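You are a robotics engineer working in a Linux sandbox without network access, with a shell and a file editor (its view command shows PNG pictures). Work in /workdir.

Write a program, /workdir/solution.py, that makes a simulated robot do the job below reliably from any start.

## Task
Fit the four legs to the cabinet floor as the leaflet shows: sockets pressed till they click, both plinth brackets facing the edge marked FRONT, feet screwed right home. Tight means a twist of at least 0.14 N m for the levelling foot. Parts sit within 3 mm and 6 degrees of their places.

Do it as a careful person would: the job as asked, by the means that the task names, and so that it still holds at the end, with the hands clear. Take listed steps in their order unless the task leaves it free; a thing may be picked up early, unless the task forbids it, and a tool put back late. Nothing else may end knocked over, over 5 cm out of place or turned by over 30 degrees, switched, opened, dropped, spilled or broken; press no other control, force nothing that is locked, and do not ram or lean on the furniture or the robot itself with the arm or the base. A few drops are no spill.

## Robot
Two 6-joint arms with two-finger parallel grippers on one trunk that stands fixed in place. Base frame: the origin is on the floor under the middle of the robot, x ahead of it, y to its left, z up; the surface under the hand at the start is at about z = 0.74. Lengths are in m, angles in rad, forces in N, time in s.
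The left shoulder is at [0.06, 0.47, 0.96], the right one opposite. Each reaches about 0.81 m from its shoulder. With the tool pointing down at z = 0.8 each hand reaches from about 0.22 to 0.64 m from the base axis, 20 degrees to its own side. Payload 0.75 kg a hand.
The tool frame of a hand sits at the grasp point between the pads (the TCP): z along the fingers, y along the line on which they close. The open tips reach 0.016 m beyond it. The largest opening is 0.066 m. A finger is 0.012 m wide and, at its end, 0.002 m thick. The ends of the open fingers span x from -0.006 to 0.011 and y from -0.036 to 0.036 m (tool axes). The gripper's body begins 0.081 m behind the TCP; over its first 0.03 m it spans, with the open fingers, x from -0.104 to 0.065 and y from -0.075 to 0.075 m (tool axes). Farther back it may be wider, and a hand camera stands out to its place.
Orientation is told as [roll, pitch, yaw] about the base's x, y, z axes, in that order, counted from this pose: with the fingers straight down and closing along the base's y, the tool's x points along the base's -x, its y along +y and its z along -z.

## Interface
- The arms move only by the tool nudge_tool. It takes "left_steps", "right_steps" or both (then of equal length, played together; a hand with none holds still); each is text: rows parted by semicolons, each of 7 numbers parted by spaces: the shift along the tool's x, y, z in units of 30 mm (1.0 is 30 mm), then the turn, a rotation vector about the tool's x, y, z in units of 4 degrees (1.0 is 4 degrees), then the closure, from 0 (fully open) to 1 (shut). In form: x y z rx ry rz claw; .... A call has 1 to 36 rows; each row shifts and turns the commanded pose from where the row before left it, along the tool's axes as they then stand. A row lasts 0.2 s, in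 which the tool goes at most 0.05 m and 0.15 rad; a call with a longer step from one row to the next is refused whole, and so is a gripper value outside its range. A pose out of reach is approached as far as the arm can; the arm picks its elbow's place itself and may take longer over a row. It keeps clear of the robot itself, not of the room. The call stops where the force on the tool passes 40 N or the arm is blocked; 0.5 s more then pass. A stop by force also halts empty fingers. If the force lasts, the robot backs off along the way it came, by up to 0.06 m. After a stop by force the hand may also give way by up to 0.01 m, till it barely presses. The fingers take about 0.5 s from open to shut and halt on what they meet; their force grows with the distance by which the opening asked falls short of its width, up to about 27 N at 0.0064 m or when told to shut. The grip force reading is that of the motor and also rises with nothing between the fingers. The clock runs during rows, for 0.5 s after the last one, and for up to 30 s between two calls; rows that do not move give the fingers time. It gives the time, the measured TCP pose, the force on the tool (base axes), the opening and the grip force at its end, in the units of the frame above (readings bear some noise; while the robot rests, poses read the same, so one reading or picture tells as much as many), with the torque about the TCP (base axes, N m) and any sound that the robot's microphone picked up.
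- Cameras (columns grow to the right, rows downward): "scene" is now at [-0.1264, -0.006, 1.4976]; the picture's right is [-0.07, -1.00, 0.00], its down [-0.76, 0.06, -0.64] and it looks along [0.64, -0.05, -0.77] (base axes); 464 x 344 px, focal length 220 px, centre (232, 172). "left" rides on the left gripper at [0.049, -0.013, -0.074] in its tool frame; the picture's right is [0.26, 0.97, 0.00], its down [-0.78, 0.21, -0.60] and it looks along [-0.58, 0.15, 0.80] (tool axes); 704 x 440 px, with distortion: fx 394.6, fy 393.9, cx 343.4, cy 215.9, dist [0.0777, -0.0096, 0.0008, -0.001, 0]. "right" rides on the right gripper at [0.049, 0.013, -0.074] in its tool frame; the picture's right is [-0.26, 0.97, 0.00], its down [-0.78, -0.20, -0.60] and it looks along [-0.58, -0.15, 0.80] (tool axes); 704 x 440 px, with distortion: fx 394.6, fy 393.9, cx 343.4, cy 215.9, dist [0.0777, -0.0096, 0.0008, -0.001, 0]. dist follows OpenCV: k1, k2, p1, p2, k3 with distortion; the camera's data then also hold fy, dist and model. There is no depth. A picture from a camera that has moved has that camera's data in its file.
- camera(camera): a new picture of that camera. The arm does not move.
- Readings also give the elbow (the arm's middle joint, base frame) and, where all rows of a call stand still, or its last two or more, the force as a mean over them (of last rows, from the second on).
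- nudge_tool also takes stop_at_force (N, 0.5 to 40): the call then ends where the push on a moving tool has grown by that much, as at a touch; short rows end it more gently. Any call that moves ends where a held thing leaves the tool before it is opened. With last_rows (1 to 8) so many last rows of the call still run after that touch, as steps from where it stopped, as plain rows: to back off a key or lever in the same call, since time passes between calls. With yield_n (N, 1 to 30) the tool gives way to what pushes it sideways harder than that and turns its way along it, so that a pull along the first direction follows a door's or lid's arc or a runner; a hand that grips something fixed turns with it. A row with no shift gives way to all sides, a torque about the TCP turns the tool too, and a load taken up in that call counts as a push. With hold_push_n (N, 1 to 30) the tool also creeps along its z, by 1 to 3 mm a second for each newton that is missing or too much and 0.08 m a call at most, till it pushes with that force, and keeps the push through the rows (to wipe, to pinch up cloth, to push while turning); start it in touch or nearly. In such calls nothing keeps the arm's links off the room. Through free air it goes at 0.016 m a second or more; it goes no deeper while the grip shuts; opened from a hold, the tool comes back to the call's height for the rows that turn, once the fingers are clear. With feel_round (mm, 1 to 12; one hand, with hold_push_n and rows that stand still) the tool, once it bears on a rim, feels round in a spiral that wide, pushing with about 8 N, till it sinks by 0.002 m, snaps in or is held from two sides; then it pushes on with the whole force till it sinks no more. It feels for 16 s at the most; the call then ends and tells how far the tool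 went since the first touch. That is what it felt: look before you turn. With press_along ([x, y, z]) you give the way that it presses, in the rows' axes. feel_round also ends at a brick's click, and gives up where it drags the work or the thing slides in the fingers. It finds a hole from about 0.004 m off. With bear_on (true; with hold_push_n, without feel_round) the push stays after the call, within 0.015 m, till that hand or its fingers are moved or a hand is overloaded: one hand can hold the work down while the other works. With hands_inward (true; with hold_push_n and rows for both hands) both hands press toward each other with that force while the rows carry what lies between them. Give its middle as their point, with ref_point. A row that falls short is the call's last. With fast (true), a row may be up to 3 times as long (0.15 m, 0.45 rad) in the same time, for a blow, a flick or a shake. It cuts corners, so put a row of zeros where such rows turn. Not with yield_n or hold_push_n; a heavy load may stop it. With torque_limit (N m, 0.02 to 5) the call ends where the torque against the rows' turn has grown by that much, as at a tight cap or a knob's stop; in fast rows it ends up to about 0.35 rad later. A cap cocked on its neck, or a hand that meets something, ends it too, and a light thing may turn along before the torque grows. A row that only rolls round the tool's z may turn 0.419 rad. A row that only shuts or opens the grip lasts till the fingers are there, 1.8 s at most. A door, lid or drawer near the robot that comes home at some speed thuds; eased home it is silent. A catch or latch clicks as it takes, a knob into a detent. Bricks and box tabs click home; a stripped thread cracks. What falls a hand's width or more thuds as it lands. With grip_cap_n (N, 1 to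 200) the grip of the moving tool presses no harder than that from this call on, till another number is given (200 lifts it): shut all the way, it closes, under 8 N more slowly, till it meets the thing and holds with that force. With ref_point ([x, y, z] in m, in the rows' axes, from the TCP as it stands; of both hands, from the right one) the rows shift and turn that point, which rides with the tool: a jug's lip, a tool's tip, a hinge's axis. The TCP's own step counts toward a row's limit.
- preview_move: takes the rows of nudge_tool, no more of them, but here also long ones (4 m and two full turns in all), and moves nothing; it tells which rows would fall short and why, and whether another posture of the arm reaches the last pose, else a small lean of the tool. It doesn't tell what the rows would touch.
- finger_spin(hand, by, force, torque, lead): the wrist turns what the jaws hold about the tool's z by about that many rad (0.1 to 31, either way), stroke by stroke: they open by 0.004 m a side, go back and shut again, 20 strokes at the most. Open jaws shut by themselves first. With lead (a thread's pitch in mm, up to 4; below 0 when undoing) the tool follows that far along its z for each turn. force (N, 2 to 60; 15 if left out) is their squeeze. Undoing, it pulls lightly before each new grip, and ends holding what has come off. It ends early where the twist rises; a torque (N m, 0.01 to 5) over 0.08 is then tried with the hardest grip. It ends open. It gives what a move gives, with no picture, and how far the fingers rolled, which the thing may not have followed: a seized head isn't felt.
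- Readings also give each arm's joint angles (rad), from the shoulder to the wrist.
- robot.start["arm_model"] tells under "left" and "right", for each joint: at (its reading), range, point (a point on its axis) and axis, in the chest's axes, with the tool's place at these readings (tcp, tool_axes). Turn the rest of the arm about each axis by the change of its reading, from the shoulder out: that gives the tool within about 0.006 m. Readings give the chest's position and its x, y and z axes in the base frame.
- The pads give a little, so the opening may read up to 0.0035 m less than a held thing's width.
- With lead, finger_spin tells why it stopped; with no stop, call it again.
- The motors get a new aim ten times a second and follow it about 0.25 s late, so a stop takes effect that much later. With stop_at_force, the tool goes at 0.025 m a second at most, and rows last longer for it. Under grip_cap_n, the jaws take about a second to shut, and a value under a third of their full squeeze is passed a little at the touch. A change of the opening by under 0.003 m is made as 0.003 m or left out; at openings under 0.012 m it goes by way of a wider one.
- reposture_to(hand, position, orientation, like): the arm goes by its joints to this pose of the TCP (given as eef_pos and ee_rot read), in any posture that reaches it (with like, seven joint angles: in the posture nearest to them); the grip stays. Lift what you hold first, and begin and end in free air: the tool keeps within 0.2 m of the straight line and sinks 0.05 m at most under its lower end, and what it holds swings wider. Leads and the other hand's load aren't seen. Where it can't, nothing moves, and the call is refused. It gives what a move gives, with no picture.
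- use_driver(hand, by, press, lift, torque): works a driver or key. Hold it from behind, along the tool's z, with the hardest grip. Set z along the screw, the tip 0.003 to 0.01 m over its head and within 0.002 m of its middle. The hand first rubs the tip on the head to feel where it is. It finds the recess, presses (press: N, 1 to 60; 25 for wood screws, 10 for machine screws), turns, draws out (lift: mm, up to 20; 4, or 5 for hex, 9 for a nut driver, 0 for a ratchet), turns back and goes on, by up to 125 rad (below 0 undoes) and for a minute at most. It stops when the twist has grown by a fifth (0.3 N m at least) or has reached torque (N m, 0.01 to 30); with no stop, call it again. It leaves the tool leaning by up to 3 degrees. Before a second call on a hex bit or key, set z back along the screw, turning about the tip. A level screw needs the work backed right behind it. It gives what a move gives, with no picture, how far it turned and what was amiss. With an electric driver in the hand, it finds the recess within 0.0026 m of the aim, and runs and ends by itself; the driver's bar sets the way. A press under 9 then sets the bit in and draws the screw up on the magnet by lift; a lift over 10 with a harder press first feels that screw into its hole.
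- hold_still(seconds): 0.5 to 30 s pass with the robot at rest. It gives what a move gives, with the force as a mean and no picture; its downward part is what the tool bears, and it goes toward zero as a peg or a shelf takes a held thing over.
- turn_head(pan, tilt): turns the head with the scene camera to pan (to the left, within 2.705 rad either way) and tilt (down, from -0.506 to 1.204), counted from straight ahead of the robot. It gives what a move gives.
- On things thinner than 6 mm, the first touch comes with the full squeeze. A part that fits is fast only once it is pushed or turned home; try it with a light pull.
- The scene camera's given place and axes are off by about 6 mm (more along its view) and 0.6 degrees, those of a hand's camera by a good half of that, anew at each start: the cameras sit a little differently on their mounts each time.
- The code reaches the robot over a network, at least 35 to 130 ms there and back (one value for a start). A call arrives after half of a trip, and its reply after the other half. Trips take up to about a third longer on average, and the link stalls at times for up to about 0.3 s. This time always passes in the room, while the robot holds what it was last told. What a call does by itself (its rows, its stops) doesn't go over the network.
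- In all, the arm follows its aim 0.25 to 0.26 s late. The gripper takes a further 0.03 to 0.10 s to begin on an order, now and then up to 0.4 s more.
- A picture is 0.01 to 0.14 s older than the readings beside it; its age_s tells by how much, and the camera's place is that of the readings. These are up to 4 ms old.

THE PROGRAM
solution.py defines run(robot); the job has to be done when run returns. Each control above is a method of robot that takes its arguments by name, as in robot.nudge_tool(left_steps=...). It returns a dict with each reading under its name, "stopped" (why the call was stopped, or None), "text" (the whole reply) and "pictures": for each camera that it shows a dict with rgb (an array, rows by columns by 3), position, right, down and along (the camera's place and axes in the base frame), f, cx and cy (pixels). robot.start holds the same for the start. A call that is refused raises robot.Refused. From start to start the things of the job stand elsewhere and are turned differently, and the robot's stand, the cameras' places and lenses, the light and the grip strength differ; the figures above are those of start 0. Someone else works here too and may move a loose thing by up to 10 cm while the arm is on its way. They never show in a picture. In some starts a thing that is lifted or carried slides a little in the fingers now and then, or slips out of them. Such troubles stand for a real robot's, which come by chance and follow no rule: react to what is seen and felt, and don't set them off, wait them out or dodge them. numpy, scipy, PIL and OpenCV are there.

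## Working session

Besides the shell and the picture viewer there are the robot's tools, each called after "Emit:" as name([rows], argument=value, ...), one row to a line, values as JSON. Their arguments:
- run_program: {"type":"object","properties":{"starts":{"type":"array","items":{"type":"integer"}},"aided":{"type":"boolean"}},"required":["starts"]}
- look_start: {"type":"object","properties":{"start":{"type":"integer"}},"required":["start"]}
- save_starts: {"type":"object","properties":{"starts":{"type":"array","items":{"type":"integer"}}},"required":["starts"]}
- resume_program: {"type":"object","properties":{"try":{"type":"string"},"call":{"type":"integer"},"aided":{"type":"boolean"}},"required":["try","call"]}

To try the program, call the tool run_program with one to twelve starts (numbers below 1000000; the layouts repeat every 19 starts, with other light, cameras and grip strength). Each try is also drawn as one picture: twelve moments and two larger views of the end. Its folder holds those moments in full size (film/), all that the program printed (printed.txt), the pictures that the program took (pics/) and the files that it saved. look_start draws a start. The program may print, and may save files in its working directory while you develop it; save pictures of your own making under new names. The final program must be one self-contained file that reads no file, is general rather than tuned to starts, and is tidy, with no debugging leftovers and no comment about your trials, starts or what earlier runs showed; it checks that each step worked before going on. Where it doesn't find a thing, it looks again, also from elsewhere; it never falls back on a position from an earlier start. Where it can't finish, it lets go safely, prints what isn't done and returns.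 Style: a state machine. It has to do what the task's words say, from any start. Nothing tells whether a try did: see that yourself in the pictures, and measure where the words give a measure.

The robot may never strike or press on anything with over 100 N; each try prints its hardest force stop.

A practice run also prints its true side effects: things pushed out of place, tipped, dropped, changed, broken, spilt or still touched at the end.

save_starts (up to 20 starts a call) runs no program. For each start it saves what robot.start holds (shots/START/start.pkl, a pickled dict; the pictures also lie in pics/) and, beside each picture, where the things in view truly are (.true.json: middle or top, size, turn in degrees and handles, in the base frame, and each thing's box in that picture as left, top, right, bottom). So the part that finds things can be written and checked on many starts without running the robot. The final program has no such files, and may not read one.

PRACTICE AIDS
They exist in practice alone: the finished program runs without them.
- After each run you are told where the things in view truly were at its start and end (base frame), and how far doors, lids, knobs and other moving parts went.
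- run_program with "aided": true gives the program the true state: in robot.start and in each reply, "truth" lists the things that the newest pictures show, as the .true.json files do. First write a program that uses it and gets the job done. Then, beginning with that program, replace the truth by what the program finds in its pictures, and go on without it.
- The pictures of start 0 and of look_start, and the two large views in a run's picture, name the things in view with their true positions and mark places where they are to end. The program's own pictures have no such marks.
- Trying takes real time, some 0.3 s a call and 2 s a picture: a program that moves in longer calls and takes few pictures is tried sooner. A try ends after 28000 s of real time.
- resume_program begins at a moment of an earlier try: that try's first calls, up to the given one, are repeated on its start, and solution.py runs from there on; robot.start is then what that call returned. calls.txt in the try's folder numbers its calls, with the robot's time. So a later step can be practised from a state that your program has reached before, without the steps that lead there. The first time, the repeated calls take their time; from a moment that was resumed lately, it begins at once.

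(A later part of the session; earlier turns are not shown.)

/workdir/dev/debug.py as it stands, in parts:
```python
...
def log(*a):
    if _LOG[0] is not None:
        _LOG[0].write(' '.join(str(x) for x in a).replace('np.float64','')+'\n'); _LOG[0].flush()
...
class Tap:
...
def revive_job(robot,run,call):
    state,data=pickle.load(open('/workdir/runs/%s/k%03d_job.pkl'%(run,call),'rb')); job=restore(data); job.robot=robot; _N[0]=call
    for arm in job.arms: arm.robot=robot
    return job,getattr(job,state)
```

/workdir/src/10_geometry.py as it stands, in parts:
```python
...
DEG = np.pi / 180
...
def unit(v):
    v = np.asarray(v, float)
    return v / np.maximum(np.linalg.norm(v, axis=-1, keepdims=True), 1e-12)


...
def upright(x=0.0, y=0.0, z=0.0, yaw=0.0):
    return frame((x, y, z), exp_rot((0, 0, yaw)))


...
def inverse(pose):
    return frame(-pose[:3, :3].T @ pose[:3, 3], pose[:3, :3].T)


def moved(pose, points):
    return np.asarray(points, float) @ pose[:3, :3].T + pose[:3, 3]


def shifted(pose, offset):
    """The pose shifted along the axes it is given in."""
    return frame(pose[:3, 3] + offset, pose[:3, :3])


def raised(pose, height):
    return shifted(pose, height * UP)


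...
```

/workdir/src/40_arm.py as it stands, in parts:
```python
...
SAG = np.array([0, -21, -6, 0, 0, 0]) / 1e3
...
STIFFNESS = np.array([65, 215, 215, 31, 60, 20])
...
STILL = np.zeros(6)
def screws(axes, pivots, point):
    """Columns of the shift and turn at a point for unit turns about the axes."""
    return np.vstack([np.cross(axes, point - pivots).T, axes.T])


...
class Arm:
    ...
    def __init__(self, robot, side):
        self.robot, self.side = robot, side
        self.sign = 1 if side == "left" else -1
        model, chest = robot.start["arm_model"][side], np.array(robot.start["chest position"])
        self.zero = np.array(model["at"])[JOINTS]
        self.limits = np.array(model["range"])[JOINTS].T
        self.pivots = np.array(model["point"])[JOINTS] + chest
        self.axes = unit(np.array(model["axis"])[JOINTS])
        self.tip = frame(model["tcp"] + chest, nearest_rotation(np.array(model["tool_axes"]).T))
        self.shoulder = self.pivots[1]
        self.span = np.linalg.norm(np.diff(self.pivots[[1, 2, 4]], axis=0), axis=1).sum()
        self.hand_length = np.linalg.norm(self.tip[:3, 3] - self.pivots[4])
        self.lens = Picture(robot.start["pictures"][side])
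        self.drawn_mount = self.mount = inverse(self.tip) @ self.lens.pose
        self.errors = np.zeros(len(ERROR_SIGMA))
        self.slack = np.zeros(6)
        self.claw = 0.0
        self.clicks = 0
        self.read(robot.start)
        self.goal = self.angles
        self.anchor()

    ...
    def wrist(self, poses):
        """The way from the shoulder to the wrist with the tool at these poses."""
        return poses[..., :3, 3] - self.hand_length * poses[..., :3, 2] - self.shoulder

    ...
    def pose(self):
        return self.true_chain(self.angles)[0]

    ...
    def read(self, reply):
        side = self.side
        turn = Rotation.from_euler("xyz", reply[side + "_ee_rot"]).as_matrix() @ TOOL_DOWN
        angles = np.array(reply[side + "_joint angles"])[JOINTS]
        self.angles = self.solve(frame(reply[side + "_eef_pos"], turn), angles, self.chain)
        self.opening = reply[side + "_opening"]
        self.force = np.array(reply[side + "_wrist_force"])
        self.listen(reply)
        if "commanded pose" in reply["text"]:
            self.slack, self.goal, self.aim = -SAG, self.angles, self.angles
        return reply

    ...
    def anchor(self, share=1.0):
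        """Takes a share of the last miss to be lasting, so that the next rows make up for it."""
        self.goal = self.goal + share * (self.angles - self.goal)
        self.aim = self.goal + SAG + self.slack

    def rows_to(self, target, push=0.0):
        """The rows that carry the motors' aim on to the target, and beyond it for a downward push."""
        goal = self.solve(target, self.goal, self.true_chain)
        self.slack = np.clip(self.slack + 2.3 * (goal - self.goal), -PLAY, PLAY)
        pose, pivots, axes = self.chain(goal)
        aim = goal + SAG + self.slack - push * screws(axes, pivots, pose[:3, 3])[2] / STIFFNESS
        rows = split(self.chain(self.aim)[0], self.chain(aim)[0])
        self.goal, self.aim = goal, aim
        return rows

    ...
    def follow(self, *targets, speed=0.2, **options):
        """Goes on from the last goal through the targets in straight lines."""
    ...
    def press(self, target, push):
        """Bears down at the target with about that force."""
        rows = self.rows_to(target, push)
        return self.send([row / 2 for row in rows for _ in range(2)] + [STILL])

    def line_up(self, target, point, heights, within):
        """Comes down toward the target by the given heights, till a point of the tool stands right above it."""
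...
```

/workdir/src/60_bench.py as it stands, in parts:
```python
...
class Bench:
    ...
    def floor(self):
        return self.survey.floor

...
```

```bash
cd /workdir && cat src/22_models.py src/30_vision.py && cat dev/debug.py build.py
```

```text
# Every part's frame has its origin on the leg's axis, in the face that it rests on when fitted.
# The floor's frame lies in the middle of its top, with x pointing away from the FRONT edge.
FLOOR_HALF = (0.140, 0.182)
FLOOR_THICK = 0.018
LABEL_X, LABEL_HALF = (-0.134, -0.0895), 0.0597
LEG_X, LEG_Y = 0.085, 0.135
PEG_X, PEG_Y, PEG_LENGTH = 0.026, 0.016, 0.011
SOCKET_TOP = 0.030
TENON_LENGTH, FLANGE_TOP, TUBE_TOP = 0.024, 0.010, 0.0616
STEM_LENGTH, DISC_TOP = 0.0277, 0.014
BRACKET_TOP = 0.015
RACK_TOP = 0.028
CORNERS = [(1, 1), (1, -1), (-1, 1), (-1, -1)]


def ring_points(radius, angles):
    return np.c_[radius * np.cos(angles), radius * np.sin(angles)]


def floor_shape():
    shape = Shape("white")
    shape.rectangle((-FLOOR_HALF[0], FLOOR_HALF[0]), (-FLOOR_HALF[1], FLOOR_HALF[1]), 0, (40, 50), 1)
    shape.rectangle(LABEL_X, (-LABEL_HALF, LABEL_HALF), 0, (8, 20), -1)
    for a, b in CORNERS:
        for c, d in CORNERS:
            shape.arc(0.0047, 0, 12, (a * LEG_X + c * PEG_X, b * LEG_Y + d * PEG_Y), side=-1)
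    shape.corners.append(np.array([(a * FLOOR_HALF[0], b * FLOOR_HALF[1], 0) for a, b in CORNERS]))
    return shape


def leaflet_shape():
    """The card that leans back on the table; its frame lies in the middle of its lower edge."""
    shape = Shape("white")
    half, rise = np.array([0, 0.212, 0]), 0.304 * np.array([np.sin(33 * DEG), 0, np.cos(33 * DEG)])
    outline = [half, -half, rise - half, rise + half]
    for i in range(4):
        shape.line(outline[i], outline[(i + 1) % 4], 25, 1)
    for k in range(12):
        shape.corners.append(np.array([w * half + (k + step) / 12 * rise for w in (1, -1) for step in (0, 1)]))
    return shape


def pocket_shape():
    """The piece of the rack round one of its pockets."""
    shape = Shape("wood")
    shape.prism([(0.04 * a, 0.04 * b) for a, b in CORNERS], (0, RACK_TOP))
    return shape


def socket_shape():
    shape = Shape("black")
    boss, mouth, pocket, plate, chamfer = 0.0201, 0.014, 0.01243, 0.005, 0.0015
    shape.box((-0.038, 0.038), (-0.028, 0.028), (0.0003, plate - 0.0003), (24, 18, 0))
    shape.box((-boss, boss), (-boss, boss), (plate, SOCKET_TOP), (16, 16, 8), solid=False)
    wall = [(boss, plate), (boss, SOCKET_TOP), (mouth, SOCKET_TOP), (pocket, SOCKET_TOP - chamfer), (pocket, plate)]
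    for quarter in range(4):
        shape.hull(moved(upright(yaw=quarter * np.pi / 2), [(x, w * x, z) for x, z in wall for w in (1, -1)]))
    shape.prism([(a * boss, b * boss) for a, b in CORNERS], (plate, SOCKET_TOP - 2 * chamfer))
    shape.corners += [np.array([(a * PEG_X, b * PEG_Y, -PEG_LENGTH)]) for a, b in CORNERS]
    shape.rectangle((-mouth, mouth), (-mouth, mouth), SOCKET_TOP, (10, 10))
    shape.rectangle((-pocket, pocket), (-pocket, pocket), SOCKET_TOP - chamfer, (10, 10), 1)
    return shape


def tube_shape():
    shape = Shape("black")
    shape.box((-0.012, 0.012), (-0.012, 0.012), (0.001 - TENON_LENGTH, 0), (8, 8, 8))
    shape.cylinder(0.020, (0, FLANGE_TOP - 0.0005), (48, 3))
    shape.cylinder(0.016, (FLANGE_TOP, TUBE_TOP - 0.0007), (48, 24), solid=False)
    shape.prism(ring_points(0.016, np.arange(32) * np.pi / 16), (FLANGE_TOP, TUBE_TOP - 0.0018))
    for eighth in range(8):
        angles = (eighth + np.linspace(0, 1, 5)) * np.pi / 4
        shape.hull([(x, y, TUBE_TOP - drop) for radius, drop in ((0.016, 0.0025), (0.016, 0.0007), (0.0153, 0))
                    for x, y in ring_points(radius, angles)])
    shape.arc(0.013, TUBE_TOP, 36)
    shape.arc(0.0114, TUBE_TOP - 0.00155, 48, side=1)
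    return shape


def foot_shape():
    shape = Shape("grey")
    shape.cylinder(0.026, (0.0015, DISC_TOP - 0.0015), (60, 4))
    shape.cylinder(0.0245, (0, DISC_TOP), (60, 0))
    shape.cylinder(0.0097, (0.001 - STEM_LENGTH, 0), (16, 10), rims=(0,))
    return shape


def bracket_shape():
    shape = Shape("orange")
    inner, outer, neck, gap_angle = 0.0165, 0.021, 0.0076, 46 * DEG
    back, face, half = -0.028, -0.0324, 0.0238
    neck_angle, heights = np.arcsin(neck / outer), (0, BRACKET_TOP)
    for z in heights:
        shape.arc(inner, z, 36, span=(gap_angle, 2 * np.pi - gap_angle))
        shape.arc(outer, z, 18, span=(gap_angle, np.pi - neck_angle))
        shape.arc(outer, z, 18, span=(np.pi + neck_angle, 2 * np.pi - gap_angle))
        for y in (neck, -neck):
            shape.line((-outer, y, z), (back, y, z), 3)
    cuts = np.linspace(gap_angle, 2 * np.pi - gap_angle, 13)
    for a, b in zip(cuts, cuts[1:]):
        shape.prism(np.vstack([ring_points(outer, np.linspace(a, b, 4)), ring_points(inner + 0.0003, [a, b])]), heights)
    for radius in (inner, outer):
        for x, y in ring_points(radius, [gap_angle, -gap_angle]):
            shape.line((x, y, 0), (x, y, BRACKET_TOP), 5)
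    shape.prism([(x, y) for x in (back, -inner - 0.001) for y in (-neck, neck)], heights)
    shape.box((face, back), (-half, half), heights, (1, 18, 5))
    return shape


def finger_shape(opening):
    """Both fingers in the tool's frame: their sharp outer edges, and their bulk as far back as the camera sees."""
    shape = Shape("black")
    for w in (1, -1):
        tip = np.array([(x, w * (opening / 2 + y), 0.016) for x in (-0.0014, 0.0083) for y in (0, 0.0021)])
        root = np.array([(x, w * (opening / 2 + y), -0.035) for x in (-0.0196, 0.0187) for y in (0.005, 0.0239)])
        shape.hull(np.vstack([tip, tip + 1.6 * (root - tip)]))
        shape.line(tip[0], tip[2], 8)
        shape.line(tip[0], root[0], 30)
        shape.line(tip[3], root[3], 30)
    return shape



FLOOR, LEAFLET, POCKET = floor_shape(), leaflet_shape(), pocket_shape()
# ----------------------------------------------------------------------------
# Fitting the models to pictures
# ----------------------------------------------------------------------------

class Picture:
    """One camera picture. pose is where the camera is believed to be; screens are
    the shapes that stand in its view, as (shape, pose in the camera's frame, margin)."""

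    def __init__(self, data):
        self.rgb = np.asarray(data["rgb"], np.float32)
        self.size = np.array(self.rgb.shape[1::-1])
        self.focal = np.array([data["f"], data.get("fy", data["f"])], float)
        self.centre = np.array([data["cx"], data["cy"]], float)
        self.dist = np.array(data.get("dist", np.zeros(5)), float)
        self.pose = frame(data["position"], nearest_rotation(np.array([data["right"], data["down"], data["along"]]).T))
        self.screens = []
        self.channels = {}

    def pixels(self, points):
        """Pixels of points given in the camera's frame."""
        xy = np.clip(points[..., :2] / np.maximum(points[..., 2:], 1e-4), -1.5, 1.5)
        x, y = xy[..., 0], xy[..., 1]
        k1, k2, p1, p2, k3 = self.dist
        r2 = x * x + y * y
        gain = 1 + r2 * (k1 + r2 * (k2 + r2 * k3))
        return np.stack([x * gain + 2 * p1 * x * y + p2 * (r2 + 2 * x * x),
                         y * gain + p1 * (r2 + 2 * y * y) + 2 * p2 * x * y], -1) * self.focal + self.centre

    def project(self, points):
        return self.pixels(moved(inverse(self.pose), points))

    def on_plane(self, pixels, z):
        """Where the sight lines of the pixels meet the level z."""
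        matrix = np.array([[self.focal[0], 0, self.centre[0]], [0, self.focal[1], self.centre[1]], [0, 0, 1]])
        flat = cv2.undistortPoints(np.array(pixels, float).reshape(-1, 1, 2), matrix, self.dist)[:, 0]
        rays = np.c_[flat, np.ones(len(flat))] @ self.pose[:3, :3].T
        return self.pose[:3, 3] + rays * ((z - self.pose[2, 3]) / np.minimum(rays[:, 2], -1e-3))[:, None]

    def inside(self, pixels, border=3):
        return np.all((pixels >= border) & (pixels < self.size - border), -1)

    def channel(self, colour):
        """The picture in values in which things of that colour are low."""
        if colour not in self.channels:
            rgb = cv2.GaussianBlur(self.rgb, (0, 0), 0.8)
            r, g, b = rgb.transpose(2, 0, 1)
            if colour == "black":
                layers = [np.log(rgb.mean(2) + 25)]
            elif colour == "white":
                layers = [-np.log(np.minimum(r, b) + 60)]
            elif colour == "orange":
                layers = [2.0 * np.log((g + 20) / (r + 20)), 0.4 * np.log(r + 25)]
            else:
                layers = [1.5 * np.log((r + 25) / (b + 25)), np.log(g + 25)]
            self.channels[colour] = [layer.astype(np.float32) for layer in layers]
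        return self.channels[colour]

    def edge_maps(self, colour):
        """Half-size maps of how near an edge of each direction is: sixteen directions in
        which the colour begins, then eight for edges of either sign."""
        if (colour, "edges") not in self.channels:
            small = [cv2.resize(layer, None, fx=0.5, fy=0.5, interpolation=cv2.INTER_AREA) for layer in self.channel(colour)]
            slopes = np.array([[cv2.Sobel(layer, -1, dx, 1 - dx) / 8 for dx in (1, 0)] for layer in small])
            total = np.sum(slopes ** 2, (0, 1)) + 1e-9
            maps = np.empty((24,) + total.shape, np.float32)
            for k in range(8):
                across = np.float32(np.cos(k * np.pi / 8)) * slopes[:, 0] + np.float32(np.sin(k * np.pi / 8)) * slopes[:, 1]
                power = np.sum(across ** 2, 0)
                strength = np.maximum(np.sqrt(power) * (power / total) ** 4 - 0.008, 0)
                strength /= strength + 0.04
                for index, part in ((k, across[0] < 0), (k + 8, across[0] >= 0)):
                    widened = cv2.dilate(strength * part, np.ones((3, 3), np.uint8))
                    maps[index] = 0.7 * cv2.GaussianBlur(widened, (0, 0), 1.0) + 0.3 * strength * part
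                maps[k + 16] = np.maximum(maps[k], maps[k + 8])
            self.channels[colour, "edges"] = maps
        return self.channels[colour, "edges"]

    def hidden(self, points):
        """Whether points in the camera's frame lie behind one of the screens."""
        hit = np.zeros(len(points), bool)
        for shape, pose, margin in self.screens:
            back = inverse(pose)
            hit |= shape.blocks(back[:3, 3], moved(back, points), margin=margin)
        return hit

    def covered(self):
        """A half-size mask of what the screens hide."""
        grid = np.stack(np.meshgrid(np.arange(4, self.size[0], 8), np.arange(4, self.size[1], 8)), -1)
        rays = np.c_[(grid.reshape(-1, 2) - self.centre) / self.focal, np.ones(grid.size // 2)]
        mask = self.hidden(0.15 * rays).reshape(grid.shape[:2]).astype(np.uint8)
        return cv2.dilate(cv2.resize(mask, tuple(self.size // 2), interpolation=cv2.INTER_NEAREST), np.ones((7, 7))) > 0

    def shows(self, colour):
        """A half-size mask of where there may be something of that colour."""
        free = ~self.covered()

        def low(name, by):
            layer = cv2.resize(self.channel(name)[0], tuple(self.size // 2), interpolation=cv2.INTER_AREA)
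            return free & (layer < np.percentile(layer[free], 60) - by)

        if colour == "blue":
            r, _, b = cv2.resize(self.rgb, tuple(self.size // 2), interpolation=cv2.INTER_AREA).transpose(2, 0, 1)
            return cv2.dilate(np.uint8(b > 1.25 * r + 10), np.ones((3, 3))) > 0
        if colour == "grey":
            mask, share = ~low("black", 0.75) & (low("grey", 0.25) | low("black", 0.15)), 0.5
        else:
            mask, share = (low("black", 0.4), 0.5) if colour == "black" else (low("orange", 0.25), 0.15)
        return cv2.GaussianBlur(np.float32(mask), (0, 0), 5) > share

    def spots(self, mask, z, step, within=2.0):
        """The points of a level grid over the table that show within a half-size mask."""
        grid = np.mgrid[0.18:0.92:step, -0.66:0.66:step].reshape(2, -1).T
        points = moved(inverse(self.pose), np.c_[grid, np.full(len(grid), z)])
        pixels = self.pixels(points)
        index = np.flatnonzero(self.inside(pixels) & (points[:, 2] > 0.05) & (np.linalg.norm(points, axis=1) < within))
        x, y = (pixels[index] / 2).astype(int).T
        return grid[index[mask[y, x]]]


class Outline:
    """The visible edge samples of a shape at a pose in the camera's frame. A whole
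    outline keeps those that lie outside the picture or behind its screens."""

    def __init__(self, picture, shape, pose, whole=False):
        eye = inverse(pose)[:3, 3]
        points, tangents, sides = shape.samples(eye)
        placed = moved(pose, points)
        index = np.flatnonzero((placed[:, 2] > 0.01) & (whole | picture.inside(picture.pixels(placed))))
        index = index[~shape.blocks(eye, points[index], margin=-0.0002)]
        index = index if whole else index[~picture.hidden(placed[index])]
        points, tangents, sides = points[index], tangents[index], sides[index].astype(float)
        sight = points - eye
        left = unit(np.cross(tangents, sight)) * np.linalg.norm(sight, axis=1, keepdims=True) * 2 / picture.focal[0]
        covered = [shape.blocks(eye, points + way * left, length=9.0).astype(float) for way in (1, -1)]
        self.sides = np.where(sides != 0, sides, covered[0] - covered[1])
        self.index, self.points, self.tangents = index, points, tangents
        self.pixels = picture.pixels(moved(pose, points))
        self.along = unit(picture.pixels(moved(pose, points + 1e-4 * tangents)) - self.pixels)
        self.normals = np.c_[self.along[:, 1], -self.along[:, 0]]


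def edge_strength(picture, colour, outline, reach):
    """How much of an edge there is at each whole step across each sample, from -reach to reach."""
    steps = np.arange(-reach - 2, reach + 3, dtype=np.float32)
    grid = (outline.pixels[:, None, None] + outline.normals[:, None, None] * steps[:, None]
            + outline.along[:, None, None] * np.array([-1.5, 0, 1.5])[:, None, None]).astype(np.float32)
    grid = grid.reshape(-1, len(steps), 2)
    slopes = []
    for layer in picture.channel(colour):
        profile = cv2.remap(layer, grid, None, cv2.INTER_LINEAR, borderMode=cv2.BORDER_REPLICATE)
        profile = profile.reshape(-1, 3, len(steps)).mean(1)
        slopes.append((profile[:, 2:] - profile[:, :-2]) / 2)
    strength = np.sqrt(sum(slope ** 2 for slope in slopes))
    if colour != "grey":
        strength[slopes[0] * outline.sides[:, None] > 0] = 0
    return strength


def find_edges(picture, colour, outline, reach):
    """For each sample the offset to the likeliest edge across it, and that edge's weight."""
    strength = edge_strength(picture, colour, outline, reach)
    before, here, after = strength[:, :-2], strength[:, 1:-1], strength[:, 2:]
    steps = np.arange(-reach, reach + 1)
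    merit = np.where((here >= before) & (here > after), here / (here + 0.04), 0) * np.exp(-0.5 * (steps / (0.8 * reach)) ** 2)
    pick = (np.arange(len(here)), merit.argmax(1))
    bend = np.minimum(before[pick] - 2 * here[pick] + after[pick], -1e-9)
    offsets = steps[pick[1]] + np.clip(0.5 * (before[pick] - after[pick]) / bend, -0.5, 0.5)
    return offsets, np.where(merit[pick] > 0, np.clip((here[pick] - 0.012) / 0.03, 0, 1), 0)


class Fit:
    """A fitted pose in the camera's frame. match is the share of the sure edges that were
    found, support their number, and information what the picture alone tells of the pose."""

    def __init__(self, pose, match=0.0, support=0.0, information=np.zeros((6, 6))):
        self.pose, self.match, self.support, self.information = pose, match, support, information


def pose_slopes(picture, pose, points, normals):
    """Pixels of the points, and how they move across their edges with a twist of the pose."""
    pixels = picture.pixels(moved(pose, points))
    step = 1e-5
    rate = np.stack([np.sum((picture.pixels(moved(pose, points + step * axis)) - pixels) * normals, 1)
                     for axis in np.eye(3)], 1) / step
    return pixels, np.c_[rate, np.cross(points, rate)]


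def refine(picture, shape, pose, doubt, prior=None, reaches=(6, 4, 3, 2)):
    """Pulls a pose in the camera's frame onto the picture's edges. It is held to the prior
    pose as far as doubt, the covariance of its twist, demands."""
    prior = pose if prior is None else prior
    stiffness = np.linalg.inv(doubt)
    for reach in reaches:
        outline = Outline(picture, shape, pose)
        if len(outline.points) < 8:
            return Fit(pose)
        offsets, weights = find_edges(picture, shape.colour, outline, reach)
        targets = outline.pixels + outline.normals * offsets[:, None]
        for width in (0.7 * reach, 0.45 * reach, 0.3 * reach):
            pixels, slopes = pose_slopes(picture, pose, outline.points, outline.normals)
            misses = np.sum((targets - pixels) * outline.normals, 1)
            trust = weights / (1 + (misses / max(width, 0.8)) ** 2) ** 2 / max(width, 0.8) ** 2
            information = slopes.T @ (slopes * trust[:, None])
            pull = slopes.T @ (trust * misses) - stiffness @ gap(prior, pose)
            pose = nudged(pose, np.linalg.solve(information + stiffness, pull))
    hits = weights * np.exp(-0.5 * (misses / 1.2) ** 2)
    sure = outline.sides != 0
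    return Fit(pose, hits[sure].sum() / max(sure.sum(), 1), hits.sum(), information)


def merits(picture, colour, outline, poses, covered=None):
    """How well the outline lies on the picture's edges at each of many poses in the camera's frame."""
    keep = slice(None, None, 1 + len(outline.points) // 110)
    sides = outline.sides[keep] * (colour != "grey")
    turns = poses[:, :3, :3].transpose(0, 2, 1).astype(np.float32)
    points = outline.points[keep].astype(np.float32) @ turns + poses[:, None, :3, 3].astype(np.float32)
    tangents = outline.tangents[keep].astype(np.float32) @ turns
    along = tangents[..., :2] - points[..., :2] * (tangents[..., 2:] / points[..., 2:])
    direction = np.rint(np.arctan2(-along[..., 0], along[..., 1]) * (8 / np.pi)).astype(int)
    layer = np.where(sides == 0, 16 + direction % 8, (direction + 8 * (sides < 0)) % 16)
    pixels = picture.pixels(points)
    x, y = np.clip(np.rint(pixels / 2 - 0.25).astype(int), 0, picture.size // 2 - 1).transpose(2, 0, 1)
    seen = picture.inside(pixels) if covered is None else picture.inside(pixels) & ~covered[y, x]
    return np.where(seen, picture.edge_maps(colour)[layer, y, x], 0.15).mean(1)


def twisted(pose, twists):
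    """The poses that many twists lead to."""
    steps = np.tile(np.eye(4), (len(twists), 1, 1))
    steps[:, :3, :3] = Rotation.from_rotvec(twists[:, 3:]).as_matrix()
    steps[:, :3, 3] = twists[:, :3]
    return pose @ steps


def locate(picture, shape, pose, doubt, count=2000, tries=3):
    """Searches round a pose in the camera's frame, as far as the doubt in it suggests,
    and refines the likeliest finds."""
    outline = Outline(picture, shape, pose)
    if len(outline.points) < 8:
        return Fit(pose)
    random, root = np.random.default_rng(0), np.linalg.cholesky(doubt)

    def rate(draws):
        return merits(picture, shape.colour, outline, twisted(pose, draws @ root.T)) * (1 - 0.006 * np.sum(draws ** 2, 1))

    draws = random.normal(size=(count, 6))
    draws = draws[np.argsort(-rate(draws))[:12]]
    for width in (0.3, 0.15, 0.07):
        near = draws[:, None] + random.normal(size=(12, 40, 6)) * width * (np.arange(40) > 0)[:, None]
        rating = rate(near.reshape(-1, 6)).reshape(12, 40)
        draws = near[np.arange(12), rating.argmax(1)]
    starts = [pose] + list(twisted(pose, draws[np.argsort(-rating.max(1))[:tries]] @ root.T))
    return max((refine(picture, shape, start, doubt, pose) for start in starts), key=lambda fit: fit.support * (1 + fit.match))



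def detect(picture, shape, rest, spots, yaws, spacing, most):
    """The likeliest poses of a shape that lies in its resting pose at one of the spots, turned by one of the yaws."""
    view, covered = inverse(picture.pose), picture.covered()
    tiles = np.floor(spots / (4 * spacing))
    ratings, poses = [np.zeros(0)], [np.zeros((0, 4, 4))]
    for tile in np.unique(tiles, axis=0):
        here = spots[np.all(tiles == tile, 1)]
        for k, yaw in enumerate(yaws):
            middle = upright(*here.mean(0), 0, yaw) @ rest
            if k % 3 == 0:
                outline = Outline(picture, shape, view @ middle, whole=True)
            poses.append(np.tile(middle, (len(here), 1, 1)))
            poses[-1][:, :2, 3] += here - here.mean(0)
            ratings.append(merits(picture, shape.colour, outline, view @ poses[-1], covered))
    ratings, poses, finds = np.concatenate(ratings), np.concatenate(poses), []
    while len(finds) < most and ratings.max(initial=0) > 0.25:
        finds.append(poses[ratings.argmax()])
        ratings[np.linalg.norm(poses[:, :2, 3] - finds[-1][:2, 3], axis=1) < spacing] = 0
    return finds
# development-only helpers, prepended to dev builds
import time, pickle, os, traceback
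np.set_printoptions(precision=4,suppress=True,linewidth=200)
_LOG=[None]; _N=[0]; _SHOTS=[True]
def f6(t): return np.round(np.asarray(t)*np.r_[[1e3]*3,[1/DEG]*3],1).tolist()
def xyz(p): return [round(p[0,3],4),round(p[1,3],4),round(p[2,3],4),round(yaw_of(p)/DEG,1),round(lean_of(p)/DEG,1)]
def log(*a):
    if _LOG[0] is not None:
        _LOG[0].write(' '.join(str(x) for x in a).replace('np.float64','')+'\n'); _LOG[0].flush()
def shot(pic,tag,items):
    if _LOG[0] is None or not _SHOTS[0]: return
    im=(255*(pic.rgb/255.)**0.6).astype(np.uint8)
    for shape,pose in items:
        o=Outline(pic,shape,pose)
        for p,s in zip(o.pixels,o.sides): cv2.circle(im,(int(p[0]*16),int(p[1]*16)),12,(255,0,0) if s else (0,255,255),-1,cv2.LINE_AA,4)
    k=0
    while os.path.exists('v%03d_%s%s.jpg'%(_N[0],tag,k or '')): k+=1
    cv2.imwrite('v%03d_%s%s.jpg'%(_N[0],tag,k or ''),im[::-1,::-1,::-1] if pic.size[0]>500 else im[...,::-1])
def keep(tag,obj):
    if _LOG[0] is not None: pickle.dump(obj,open('k%03d_%s.pkl'%(_N[0],tag),'wb'))
def plain(pic): return dict(rgb=pic.rgb.astype(np.uint8),focal=pic.focal,centre=pic.centre,dist=pic.dist,pose=pic.pose)
class Tap:
    def __init__(s,robot):
        s.r=robot; s.start=robot.start; s.Refused=robot.Refused; s.truth=robot.start.get('truth'); s.t0=time.time()
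        _LOG[0]=open('log.txt','w'); cv2.setNumThreads(1)
        with open('raw.pkl','wb') as f: pickle.dump(('start',{},{**{x:v for x,v in s.start.items() if x not in('pictures','truth')},'pictures':{h:{**p,'rgb':p['rgb'][:2,:2]} for h,p in (s.start.get('pictures') or {}).items()}}),f)
    def __getattr__(s,name):
        def call(**k):
            t=time.time(); r=getattr(s.r,name)(**k); _N[0]+=1
            if r.get('truth'): s.truth=r['truth']
            with open('raw.pkl','ab') as f: pickle.dump((name,k,{x:v for x,v in r.items() if x not in('pictures','truth')}),f)
            extra=[l for l in r['text'].split('\n') if not any(l.startswith(x) for x in ('left_','right_','time_s','chest','head pan','truth','stops so far')) and 'joints allow' not in l]
            a=' '.join('%s=%s'%(x,v if not x.endswith('steps') else len(v.split(';'))) for x,v in k.items())
            h='left' if 'left_steps' in k or k.get('hand')=='left' else 'right'
            if name=='camera': log('#%d'%_N[0],'cam',a,[l for l in extra if l.startswith('heard')] or '')
            else: log('#%d'%_N[0],'t=%s/%d/%d'%(r.get('time_s'),time.time()-s.t0,time.process_time()),name[:6],a,*[r.get(h+x) for x in('_eef_pos','_wrist_force','_opening')],' '.join(extra)[:300])
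            return r
        return call

import io
def _named(): return {**{k.name:k for k in KINDS},'FLOOR':FLOOR,'LEAFLET':LEAFLET,'POCKET':POCKET,**{'c'+c.__name__:c for c in (Job,Arm,Bench,Survey,Part,Picture)}}
def snapshot(job):
    names={id(v):k for k,v in _named().items()}; cls=(Job,Arm,Bench,Survey,Part,Picture); seen={}
    def enc(o):
        if id(o) in names and not isinstance(o,(int,float,str)): return ('@',names[id(o)])
        if isinstance(o,cls):
            if id(o) in seen: return ('&',seen[id(o)])
            seen[id(o)]=n=len(seen); return ('#',n,'c'+type(o).__name__,{k:enc(v) for k,v in o.__dict__.items() if k not in('rgb','channels','screens')})
        if isinstance(o,list): return ('[',[enc(v) for v in o])
        if isinstance(o,tuple): return ('(',[enc(v) for v in o])
        return ('=',o)
    return enc(job)
def restore(data):
    names=_named(); seen={}
    def dec(e):
        if e[0]=='@': return names[e[1]]
        if e[0]=='&': return seen[e[1]]
        if e[0]=='#':
            o=seen[e[1]]=object.__new__(names[e[2]])
            for k,v in e[3].items(): setattr(o,k,dec(v))
            return o
        if e[0]=='[': return [dec(v) for v in e[1]]
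        if e[0]=='(': return tuple(dec(v) for v in e[1])
        return e[1]
    return dec(data)
def revive_job(robot,run,call):
    state,data=pickle.load(open('/workdir/runs/%s/k%03d_job.pkl'%(run,call),'rb')); job=restore(data); job.robot=robot; _N[0]=call
    for arm in job.arms: arm.robot=robot
    return job,getattr(job,state)
"""build.py [dev|final] [extra file]"""
import sys, glob
mode=sys.argv[1]; parts=[]
for f in sorted(glob.glob('/workdir/src/[0-9]*.py')):
    lines=open(f).read().rstrip('\n').split('\n')
    if mode=='final': lines=[l for l in lines if not l.rstrip().endswith('#dbg')]
    parts.append('\n'.join(lines))
    if mode=='dev' and f.endswith('10_geometry.py'): parts.append(open('/workdir/dev/debug.py').read())
if len(sys.argv)>2: parts.append(open(sys.argv[2]).read())
text='\n\n\n'.join(parts)+'\n'
compile(text,'solution.py','exec'); open('/workdir/solution.py','w').write(text); print(mode,len(text.split('\n')),'lines')
```

```bash
cd /workdir && cat tmp/e3.py; ls runs | tail -12; cat lg.py; python3 lg.py 028 0 296 332 | cut -c1-220
```

```text
def run(robot):
    robot=Tap(robot); job,state=revive_job(robot,'028_start0',40)
    while state.__name__!='insert': state=state()
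    arm,kind=job.arm,job.part.kind
    for off in [(0,0),(2.5,0),(0,2.5),(-2.5,0),(0,-2.5),(3,3),(-3,-3)]:
        target=job.bench.floor@job.place@job.grip; tip=moved(inverse(job.grip),(0,0,kind.corners[:,2].min()))
        arm.line_up(shifted(target,np.r_[off,0]/1e3),tip,kind.lead+np.array([0.011,0.008,0.005,0.003,0.003]),0.0011)
        log('off',off); job.height_over(target)
        arm.send([STILL]*3,hold_push_n=4,feel_round=4,press_along=list(arm.pose[:3,:3].T@-UP))
        job.height_over(target)
        if arm.clicks: break
        arm.move(raised(target,kind.lead+0.02),speed=0.05)
023_start2
024_start0
024_start2
024_start3
025_start0
025_start3
026_start0
027_start0
027_start5
028_start0
028_start3
029_start0
"""lg.py run start [from_call [to_call]] [-a] [-g regex] : condensed log"""
import sys,re,glob
a=[x for x in sys.argv[1:]]; g=None
if '-g' in a: i=a.index('-g'); g=a[i+1]; del a[i:i+2]
full='-a' in a; tr='-t' in a; a=[x for x in a if x not in('-a','-t')]
d=glob.glob('/workdir/runs/%03d_start%s'%(int(a[0]),a[1]))[0]; lo=int(a[2]) if len(a)>2 else 0; hi=int(a[3]) if len(a)>3 else 99999
n=0; out=[]
for l in open(d+'/log.txt'):
    l=l.rstrip().replace('(','').replace(')','').replace(', ',' ').replace('-0.0 ','0 ').replace(' 0.0 ',' 0 ')
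    if l.startswith('#'):
        n=int(l.split()[0][1:])
        if not full and not any(w in l for w in ('stopped','heard','short','finger_','commanded')) or ' cam ' in l: continue
        l=re.sub(r't=([\d.]+)/\d+/\d+',r'\1s',l).replace('nudge_ ','').replace('_steps','')
    elif l.startswith('truth') and not tr: continue
    elif l.startswith('== STATE'): l='==%d %s'%(n,l[9:])
    if lo<=n<=hi and (g is None or re.search(g,l)): out.append((('%d '%n) if g and l[0] not in '#=' else '')+l[:330])
print('\n'.join(out))
scene [0.61 0.37 0.33] [0.4058 -0.0152 0.7553 3.8 2.6]
sight right 0.99 88 [6.6 6.7 0.2 -0.1 0 -0.7]
sight right 1.0 98 [0 -0.3 0 0 0 -0.0]
lookout [46.2 45.0 48.4 69.5 76.6 83.6 47.8 64.1 70.0 41.4 54.1 53.8 41.2 53.6 52.0]
held tube 0.67 173 [0 0 0.0 0 0.0 -0.0] 0.0308
held tube 0.67 173 [0 0 0.0 0 0.0 -0.0] 0.0308
sight right 1.0 28 [0.5 -0.2 0 0 0 -0.0]
SETBACK the floor is not where it was
scene [0.61 0.36 0.62] [0.4067 -0.0153 0.755 3.9 2.5]
sight right 0.98 88 [5.5 5.8 0.4 -0.1 0 -0.9]
sight right 1.0 91 [-0.3 -0.1 -0.3 -0.1 0 0.0]
lookout [46.2 45.0 48.4 69.5 76.6 83.6 47.8 64.1 70.0 41.4 54.1 53.8 41.2 53.6 52.0]
held tube 0.67 174 [0 -0.1 0 -0.1 0 -0.0] 0.0308
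held tube 0.67 173 [0 -0.1 0 -0.1 0 0.0] 0.0308
sight right 1.0 28 [0.4 -0.4 0.1 0 0 0.0]
SETBACK the floor is not where it was
scene [0.62 0.35 0.33] [0.4059 -0.0152 0.7553 3.8 2.6]
sight right 0.99 87 [6.3 6.5 0.3 0 0 -0.8]
sight right 1.0 97 [-0.1 0 -0.3 0 0 0.0]
lookout [46.2 45.0 48.4 69.5 76.6 83.6 47.8 64.1 70.0 44.0 54.1 53.8 41.2 53.6 53.1]
held tube 0.66 172 [0.0 0 0 0 0 0.0] 0.0308
held tube 0.67 172 [0.0 0 0 0 0 0.0] 0.0308
sight right 1.0 30 [0.4 -0.4 0.1 0 0 -0.0]
support 0.98 27 [0.7 -0.1 -0.3 0 0 -0.1]
==320 insert tube right 1 -1
line_up 0 [ 0.6 -0.1  0.1] 0.17
line_up 1 [-0.8 -0.  -0. ] 0.35
line_up 2 [-0.4  0.9  0.7] 0.27
line_up 3 [-0.4  0.6 -0.4] 0.14
height [0.6 1.6 4.6 -0.1 -0.3 0.1] [ 2.1  0.4 10.5] 2
height [0.6 1.7 4.3 -0.1 -0.6 0.1] [-1.5 -0.6 14. ] 2
height [3.7 2.8 16.8 -0.3 -1.9 0.2] [-0.9 -0.9 24.3] 2
#329 451.7s right=3 [0.513 -0.1486 0.8375] [-2.4 0.2 -2.6] 0.031 stopped in row 3 right hand: the force on the tool passed its limit at 41 N the readings are from after the stop; the commanded pose is now the measured on
height [-1.9 0.2 -1.6 0.2 0 0.3] [-2.4  0.2 -2.6] 2
==332 choose tube right 1 -1
chosen tube right 4.6 [0.6118 -0.3189 0.77 21.8 0.0] tilt 8
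==332 pick tube right 1 -1
```

```bash
cd /workdir && python3 - <<'E'
import re
p='src/40_arm.py'; s=open(p).read()
s=s.replace("""        self.slack = np.zeros(6)
        self.claw""","""        self.slack = self.load = STILL
        self.claw""")
s=s.replace("self.slack, self.goal, self.aim = -SAG, self.angles, self.angles","self.slack, self.load, self.goal, self.aim = -SAG, STILL, self.angles, self.angles")
s=s.replace("self.aim = self.goal + SAG + self.slack\n","self.aim = self.goal + SAG + self.slack + self.load\n")
s=s.replace("""        aim = goal + SAG + self.slack - push * screws(axes, pivots, pose[:3, 3])[2] / STIFFNESS
""","""        self.load = -push * screws(axes, pivots, pose[:3, 3])[2] / STIFFNESS
        aim = goal + SAG + self.slack + self.load
""")
s=s.replace("""reach, aim what the motors were told for that, and slack the part of it that friction takes.\"\"\"""","""reach, aim what the motors were told for that, slack the part of it that friction takes, and
    load the part that makes the tool push.\"\"\"""")
open(p,'w').write(s)
E
cat > tmp/e4.py <<'E'
def run(robot):
    robot=Tap(robot); job,state=revive_job(robot,'028_start0',CALL)
    for a in job.arms: a.load=STILL
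    while state.__name__!='insert': state=state()
    arm,kind=job.arm,job.part.kind
    mouth=raised(job.bench.floor@job.place,kind.lead); low=(0,0,kind.corners[:,2].min()); tip=moved(inverse(job.grip),low)
    def where():
        return np.round((moved(arm.pose,tip)-moved(mouth,low))*1e3,1).tolist()
    log('radial',unit(arm.wrist(mouth@job.grip)*(1,1,0)))
    for off in OFFS:
        target=shifted(mouth,np.r_[off[:2],0]/1e3)@upright(yaw=off[2]*DEG)@job.grip
        arm.line_up(target,tip,np.array([0.011,0.008,0.005]+[0.003]*5),0.0011)
        out=[where()]
        for h in (0.0008,-0.0012):
            arm.anchor(0.75); arm.follow(raised(target,h)); out.append(where())
        for push in (4,8):
            arm.press(raised(target,-0.0012),push); out.append(where())
        log('RES',off,out,arm.force,[(t['centre'],t['yaw']) for t in robot.truth if 'floor' in t['name']])
        if arm.clicks: break
        arm.press(raised(target,-0.0012),0)
        arm.follow(raised(target,0.018),speed=0.05)
E
(echo "CALL=40; OFFS=[(0,0,0),(0,0,0),(1.5,0,0),(-1.5,0,0),(0,1.5,0),(0,-1.5,0),(3,0,0),(-3,0,0),(0,3,0),(0,-3,0),(0,0,2),(0,0,-2),(0,0,4),(0,0,-4),(0,0,0)]"; cat tmp/e4.py) > tmp/e4a.py; python3 build.py dev tmp/e4a.py
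```

```text
dev 1933 lines
```

Emit:
resume_program(try="028_start0", call=40, aided=true)

```text
start 0: the program crashed; ended at 70 s after 8 calls; force stops 0; side effects: none; picture: runs/030_start0/film.png
truly, at the start (base frame, m): cabinet floor middle [0.504, -0.067, 0.749], turned -87.0 degrees; leg tube middle [0.407, -0.402, 0.788], turned -68.0 degrees; leg tube middle [0.477, -0.374, 0.788], turned -68.0 degrees; leg tube middle [0.546, -0.346, 0.788], turned -68.0 degrees; leg tube middle [0.616, -0.318, 0.788], turned -68.0 degrees; plinth bracket middle [0.632, 0.228, 0.748], turned -60.0 degrees; plinth bracket middle [0.72, 0.3, 0.748], turned -158.0 degrees; leg socket middle [0.402, 0.206, 0.76], turned -114.0 degrees; levelling foot middle [0.439, -0.48, 0.767], turned -68.0 degrees; leg socket middle [0.391, 0.342, 0.76], turned -86.0 degrees; levelling foot middle [0.508, -0.452, 0.767], turned -68.0 degrees; leg socket middle [0.527, 0.21, 0.76], turned -76.0 degrees; levelling foot middle [0.578, -0.424, 0.767], turned -68.0 degrees; leg socket middle [0.508, 0.352, 0.76], turned -64.0 degrees; levelling foot middle [0.647, -0.395, 0.767], turned -68.0 degrees; leg rack middle [0.527, -0.399, 0.754], turned -68.0 degrees
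truly, at the end (base frame, m): cabinet floor middle [0.504, -0.067, 0.749], turned -87.0 degrees; leg tube middle [0.407, -0.402, 0.788], turned -68.0 degrees; leg tube middle [0.477, -0.374, 0.788], turned -68.0 degrees; leg tube middle [0.546, -0.346, 0.788], turned -68.0 degrees; leg tube middle [0.616, -0.318, 0.788], turned -68.0 degrees; plinth bracket middle [0.632, 0.228, 0.748], turned -60.0 degrees; plinth bracket middle [0.72, 0.3, 0.748], turned -158.0 degrees; leg socket middle [0.402, 0.206, 0.76], turned -114.0 degrees; levelling foot middle [0.439, -0.48, 0.767], turned -68.0 degrees; leg socket middle [0.391, 0.342, 0.76], turned -86.0 degrees; levelling foot middle [0.508, -0.452, 0.767], turned -68.0 degrees; leg socket middle [0.466, 0.132, 0.768], turned -71.0 degrees; levelling foot middle [0.578, -0.424, 0.767], turned -68.0 degrees; leg socket middle [0.508, 0.352, 0.76], turned -64.0 degrees; levelling foot middle [0.647, -0.395, 0.767], turned -68.0 degrees; leg rack middle [0.527, -0.399, 0.754], turned -68.0 degrees
Traceback (most recent call last):
  File "solution.py", line 1914, in run
    while state.__name__!='insert': state=state()
                                          ~~~~~^^
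  File "solution.py", line 1533, in carry
    self.travel(arm, self.lookout())
    ~~~~~~~~~~~^^^^^^^^^^^^^^^^^^^^^
  File "solution.py", line 1747, in travel
    self.check_hold()
    ~~~~~~~~~~~~~~~^^
  File "solution.py", line 1803, in check_hold
    raise Dropped
<run_path>.Dropped
```

```bash
cd /workdir && cut -c1-330 runs/030_start0/log.txt | tail -22; python3 lg.py 028 0 40 112 -g "==|SETB" | cut -c1-200
```

```text
chosen socket left 0.3 [(0.5252), (0.2082), (0.751), (13.0), (0.0)] tilt 0
#41 t=62.4/2/0 nudge_ left_steps=15 [0.5148, 0.2087, 0.8028] [0.7, 0.0, 0.7] 0.066 
#42 cam camera=left 
confirm socket 0.82 209 [-1.0, -0.1, -1.2, 0.3, -0.4, 0.6]
#43 t=63.5/4/0 nudge_ left_steps=2 [0.5277, 0.2153, 0.7932] [-3.9, 2.3, 1.2] 0.066 
#44 t=64.6/5/0 nudge_ left_steps=2 [0.5316, 0.2089, 0.787] [-3.1, 1.9, 0.9] 0.066 
line_up 0 [ 1.1 -2.2  0.1] 0.64
#45 t=65.5/6/0 nudge_ left_steps=2 [0.5309, 0.2092, 0.7833] [-1.2, 1.0, 0.9] 0.066 
line_up 1 [ 0.4 -1.9  1.5] 0.45
close_on [0.1, -1.9, -1.5, 0.3, -0.3, 0.1]
#46 t=66.7/7/0 nudge_ left_steps=2 [0.531, 0.2093, 0.7829] [-2.6, 0.9, 1.5] 0.0389 
#47 t=67.8/8/0 nudge_ left_steps=3 [0.5297, 0.2112, 0.7914] [0.8, -0.6, -1.9] 0.0389 
place 0.2 (-1, 1) [(-0.085), (0.135), (0.0), (0.0), (0.0)]
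lookout [(6.8), (6.0), (4.1), (5.1), (5.7), (4.5), (6.0), (5.5), (6.3), (7.3), (6.3), (6.6), (7.9), (6.7), (6.5)]
#48 t=70.4/10/0 nudge_ left_steps=11 [0.4355, 0.0602, 0.818] [-2.1, 2.2, 0.4] 0.0 stopped in row 7 (left hand): the held thing left the tool; the commanded pose is now the measured one
==40 choose None None None
==40 pick socket left None
==47 carry socket left None
==50 insert socket left -1 1
59 SETBACK a socket did not enter its seat
==60 carry socket left -1 1
==63 insert socket left -1 1
71 SETBACK a socket did not enter its seat
==72 carry socket left -1 1
==75 insert socket left -1 1
84 SETBACK a socket did not enter its seat
==85 carry socket left -1 1
==88 insert socket left -1 1
97 SETBACK a socket did not enter its seat
==98 carry socket left -1 1
==101 insert socket left -1 1
==112 choose socket left -1 1
==112 pick socket left -1 1
```

```bash
cd /workdir && cat >> dev/debug.py <<'E'
def advance(job,state,until):
    for a in job.arms: a.load=STILL
    while state and state.__name__!=until:
        log('== STATE',state.__name__)
        try: state=state()
        except Dropped: state=job.recover
    return state
E
python3 - <<'E'
s=open('/workdir/tmp/e4.py').read()
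s=s.replace("""    for a in job.arms: a.load=STILL
    while state.__name__!='insert': state=state()
""","""    advance(job,state,'insert')
""")
open('/workdir/tmp/e4.py','w').write(s)
E
(echo "CALL=40; OFFS=[(0,0,0),(0,0,0),(1.5,0,0),(-1.5,0,0),(0,1.5,0),(0,-1.5,0),(3,0,0),(-3,0,0),(0,3,0),(0,-3,0),(0,0,2),(0,0,-2),(0,0,4),(0,0,-4),(0,0,0)]"; cat tmp/e4.py) > tmp/e4a.py; python3 build.py dev tmp/e4a.py
```

```text
dev 1939 lines
```

Emit:
resume_program(try="028_start0", call=40, aided=true)

```text
start 0: the program ran to its end; ended at 252 s after 186 calls; force stops 0; side effects: cl socket2 is still touched; picture: runs/031_start0/film.png
truly, at the start (base frame, m): cabinet floor middle [0.504, -0.067, 0.749], turned -87.0 degrees; leg tube middle [0.407, -0.402, 0.788], turned -68.0 degrees; leg tube middle [0.477, -0.374, 0.788], turned -68.0 degrees; leg tube middle [0.546, -0.346, 0.788], turned -68.0 degrees; leg tube middle [0.616, -0.318, 0.788], turned -68.0 degrees; plinth bracket middle [0.632, 0.228, 0.748], turned -60.0 degrees; plinth bracket middle [0.72, 0.3, 0.748], turned -158.0 degrees; leg socket middle [0.402, 0.206, 0.76], turned -114.0 degrees; levelling foot middle [0.439, -0.48, 0.767], turned -68.0 degrees; leg socket middle [0.391, 0.342, 0.76], turned -86.0 degrees; levelling foot middle [0.508, -0.452, 0.767], turned -68.0 degrees; leg socket middle [0.527, 0.21, 0.76], turned -76.0 degrees; levelling foot middle [0.578, -0.424, 0.767], turned -68.0 degrees; leg socket middle [0.508, 0.352, 0.76], turned -64.0 degrees; levelling foot middle [0.647, -0.395, 0.767], turned -68.0 degrees; leg rack middle [0.527, -0.399, 0.754], turned -68.0 degrees
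truly, at the end (base frame, m): cabinet floor middle [0.503, -0.064, 0.749], turned -87.0 degrees; leg tube middle [0.407, -0.402, 0.788], turned -68.0 degrees; leg tube middle [0.477, -0.374, 0.788], turned -68.0 degrees; leg tube middle [0.546, -0.346, 0.788], turned -68.0 degrees; leg tube middle [0.616, -0.318, 0.788], turned -68.0 degrees; plinth bracket middle [0.72, 0.3, 0.748], turned -158.0 degrees; leg socket middle [0.402, 0.206, 0.76], turned -114.0 degrees; levelling foot middle [0.439, -0.48, 0.767], turned -68.0 degrees; leg socket middle [0.391, 0.342, 0.76], turned -86.0 degrees; levelling foot middle [0.508, -0.452, 0.767], turned -68.0 degrees; leg socket middle [0.41, 0.064, 0.796], turned -88.0 degrees; levelling foot middle [0.578, -0.424, 0.767], turned -68.0 degrees; leg socket middle [0.508, 0.352, 0.76], turned -64.0 degrees; levelling foot middle [0.647, -0.395, 0.767], turned -68.0 degrees; leg rack middle [0.527, -0.399, 0.754], turned -68.0 degrees; cabinet leg leaflet middle [0.797, -0.026, 0.873], turned -90.0 degrees
```

```bash
cd /workdir && python3 lg.py 031 0 -g "RES|radial|held|sight|SETB|==" | cut -c1-240
```

```text
==0 choose
==0 pick
==48 carry
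50 held socket 0.78 146 [0.0 0 -1.0 -0.2 0.1 -0.0] 0.0389
50 sight left 0.95 103 [-0.1 0.4 0.4 0 -0.1 0.1]
51 radial [ 0.653  -0.7574  0.    ]
59 RES 0 0 0 [[0.1 0.6 1.3] [-0.2 0.8 0.4] [-0.6 1.3 -1.7] [0.4 0.6 -2.9] [0.5 0.8 -5.8]] [-0.9 -0.2  6.9] [[0.504 -0.067 0.749] -87.0]
73 RES 0 0 0 [[0.1 0.5 2.2] [2.0 -1.9 2.2] [0.8 -0.5 2.1] [-0.1 -0.2 -1.1] [-0.3 -0.1 -1.2]] [-0.3  2.7  7.3] [[0.503 -0.065 0.749] -87.0]
83 RES 1.5 0 0 [[1.7 -0.8 3.4] [-0.4 2.0 -1.4] [-0.4 1.9 -2.6] [-0.7 1.9 -4.9] [-0.7 2.3 -6.3]] [-2.7  2.9  8.9] [[0.503 -0.066 0.749] -87.0]
94 RES -1.5 0 0 [[-1.2 0.1 1.9] [0.1 -0.7 1.8] [-0.5 0 -1.0] [-0.5 0 -1.1] [-0.4 0 -1.2]] [ 0.8 -0.3 12.1] [[0.503 -0.065 0.749] -87.0]
108 RES 0 1.5 0 [[-0.6 1.2 2.6] [2.3 -0.1 2.6] [0.5 3.2 1.5] [0.4 3.6 -1.3] [-0.6 3.3 -3.5]] [ 1.4 -0.5  4.1] [[0.503 -0.064 0.749] -87.0]
119 RES 0 -1.5 0 [[0.3 -1.6 1.3] [0.3 -1.5 1.3] [1.5 -2.8 1.2] [0.9 -1.8 -1.2] [0.9 -1.5 -1.2]] [ 1.8 -2.9 10.9] [[0.503 -0.064 0.749] -87.0]
130 RES 3 0 0 [[3.3 0 1.1] [3.2 0.2 1.0] [3.1 0.5 0.6] [2.1 1.3 -0.7] [2.3 1.5 -0.9]] [-2.7  3.4  9.7] [[0.503 -0.064 0.749] -87.0]
140 RES -3 0 0 [[-3.5 0.4 2.0] [-2.6 -0.4 1.7] [-1.4 -1.6 0.3] [-1.9 -1.3 -1.0] [-1.8 -1.3 -1.1]] [ 2.4 -0.5 11. ] [[0.503 -0.064 0.749] -87.0]
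154 RES 0 3 0 [[-0.1 2.9 0.6] [-0.7 3.1 0.7] [-1.5 2.3 0.7] [-2.3 3.1 -1.5] [-1.1 3.3 -3.1]] [-1.4  0.3  3. ] [[0.503 -0.064 0.749] -87.0]
168 RES 0 -3 0 [[0.2 -4.3 4.4] [0.2 -4.2 4.1] [0.5 -2.6 -1.1] [0.8 -2.8 -1.2] [0.8 -2.8 -1.2]] [-0.8  2.  13.7] [[0.503 -0.064 0.749] -87.0]
180 RES 0 0 2 [[0.3 0.4 2.0] [1.2 -1.9 1.8] [0.3 -0.2 -0.4] [0.0 -0.3 -1.0] [0.1 -0.2 -1.1]] [-1.9  2.7 11. ] [[0.503 -0.064 0.749] -87.0]
190 RES 0 0 -2 [[0.4 0.6 2.3] [0.1 1.0 0.5] [-0.4 0.2 -0.8] [-0.3 0.1 -0.9] [-0.1 0.1 -1.0]] [ 1.6  0.4 15.2] [[0.503 -0.064 0.749] -87.0]
201 RES 0 0 4 [[0.5 0.7 1.6] [-1.8 -0.4 1.6] [0.5 1.0 -0.7] [1.0 0.5 -1.0] [1.1 0.4 -1.1]] [-1.1  1.8 11.4] [[0.503 -0.064 0.749] -87.0]
212 RES 0 0 -4 [[-0.4 0.3 1.7] [1.7 -2.2 1.5] [1.0 -1.5 -0.9] [1.4 -0.5 -1.1] [1.2 -0.2 -1.2]] [ 2.1 -3.3  8.3] [[0.503 -0.064 0.749] -87.0]
224 RES 0 0 0 [[0.6 0.2 2.7] [2.4 -0.2 2.7] [-0.3 -1.4 0.1] [-0.5 -1.1 -1.0] [-0.4 -1.1 -1.0]] [ 1.2 -1.  14.1] [[0.503 -0.064 0.749] -87.0]
```

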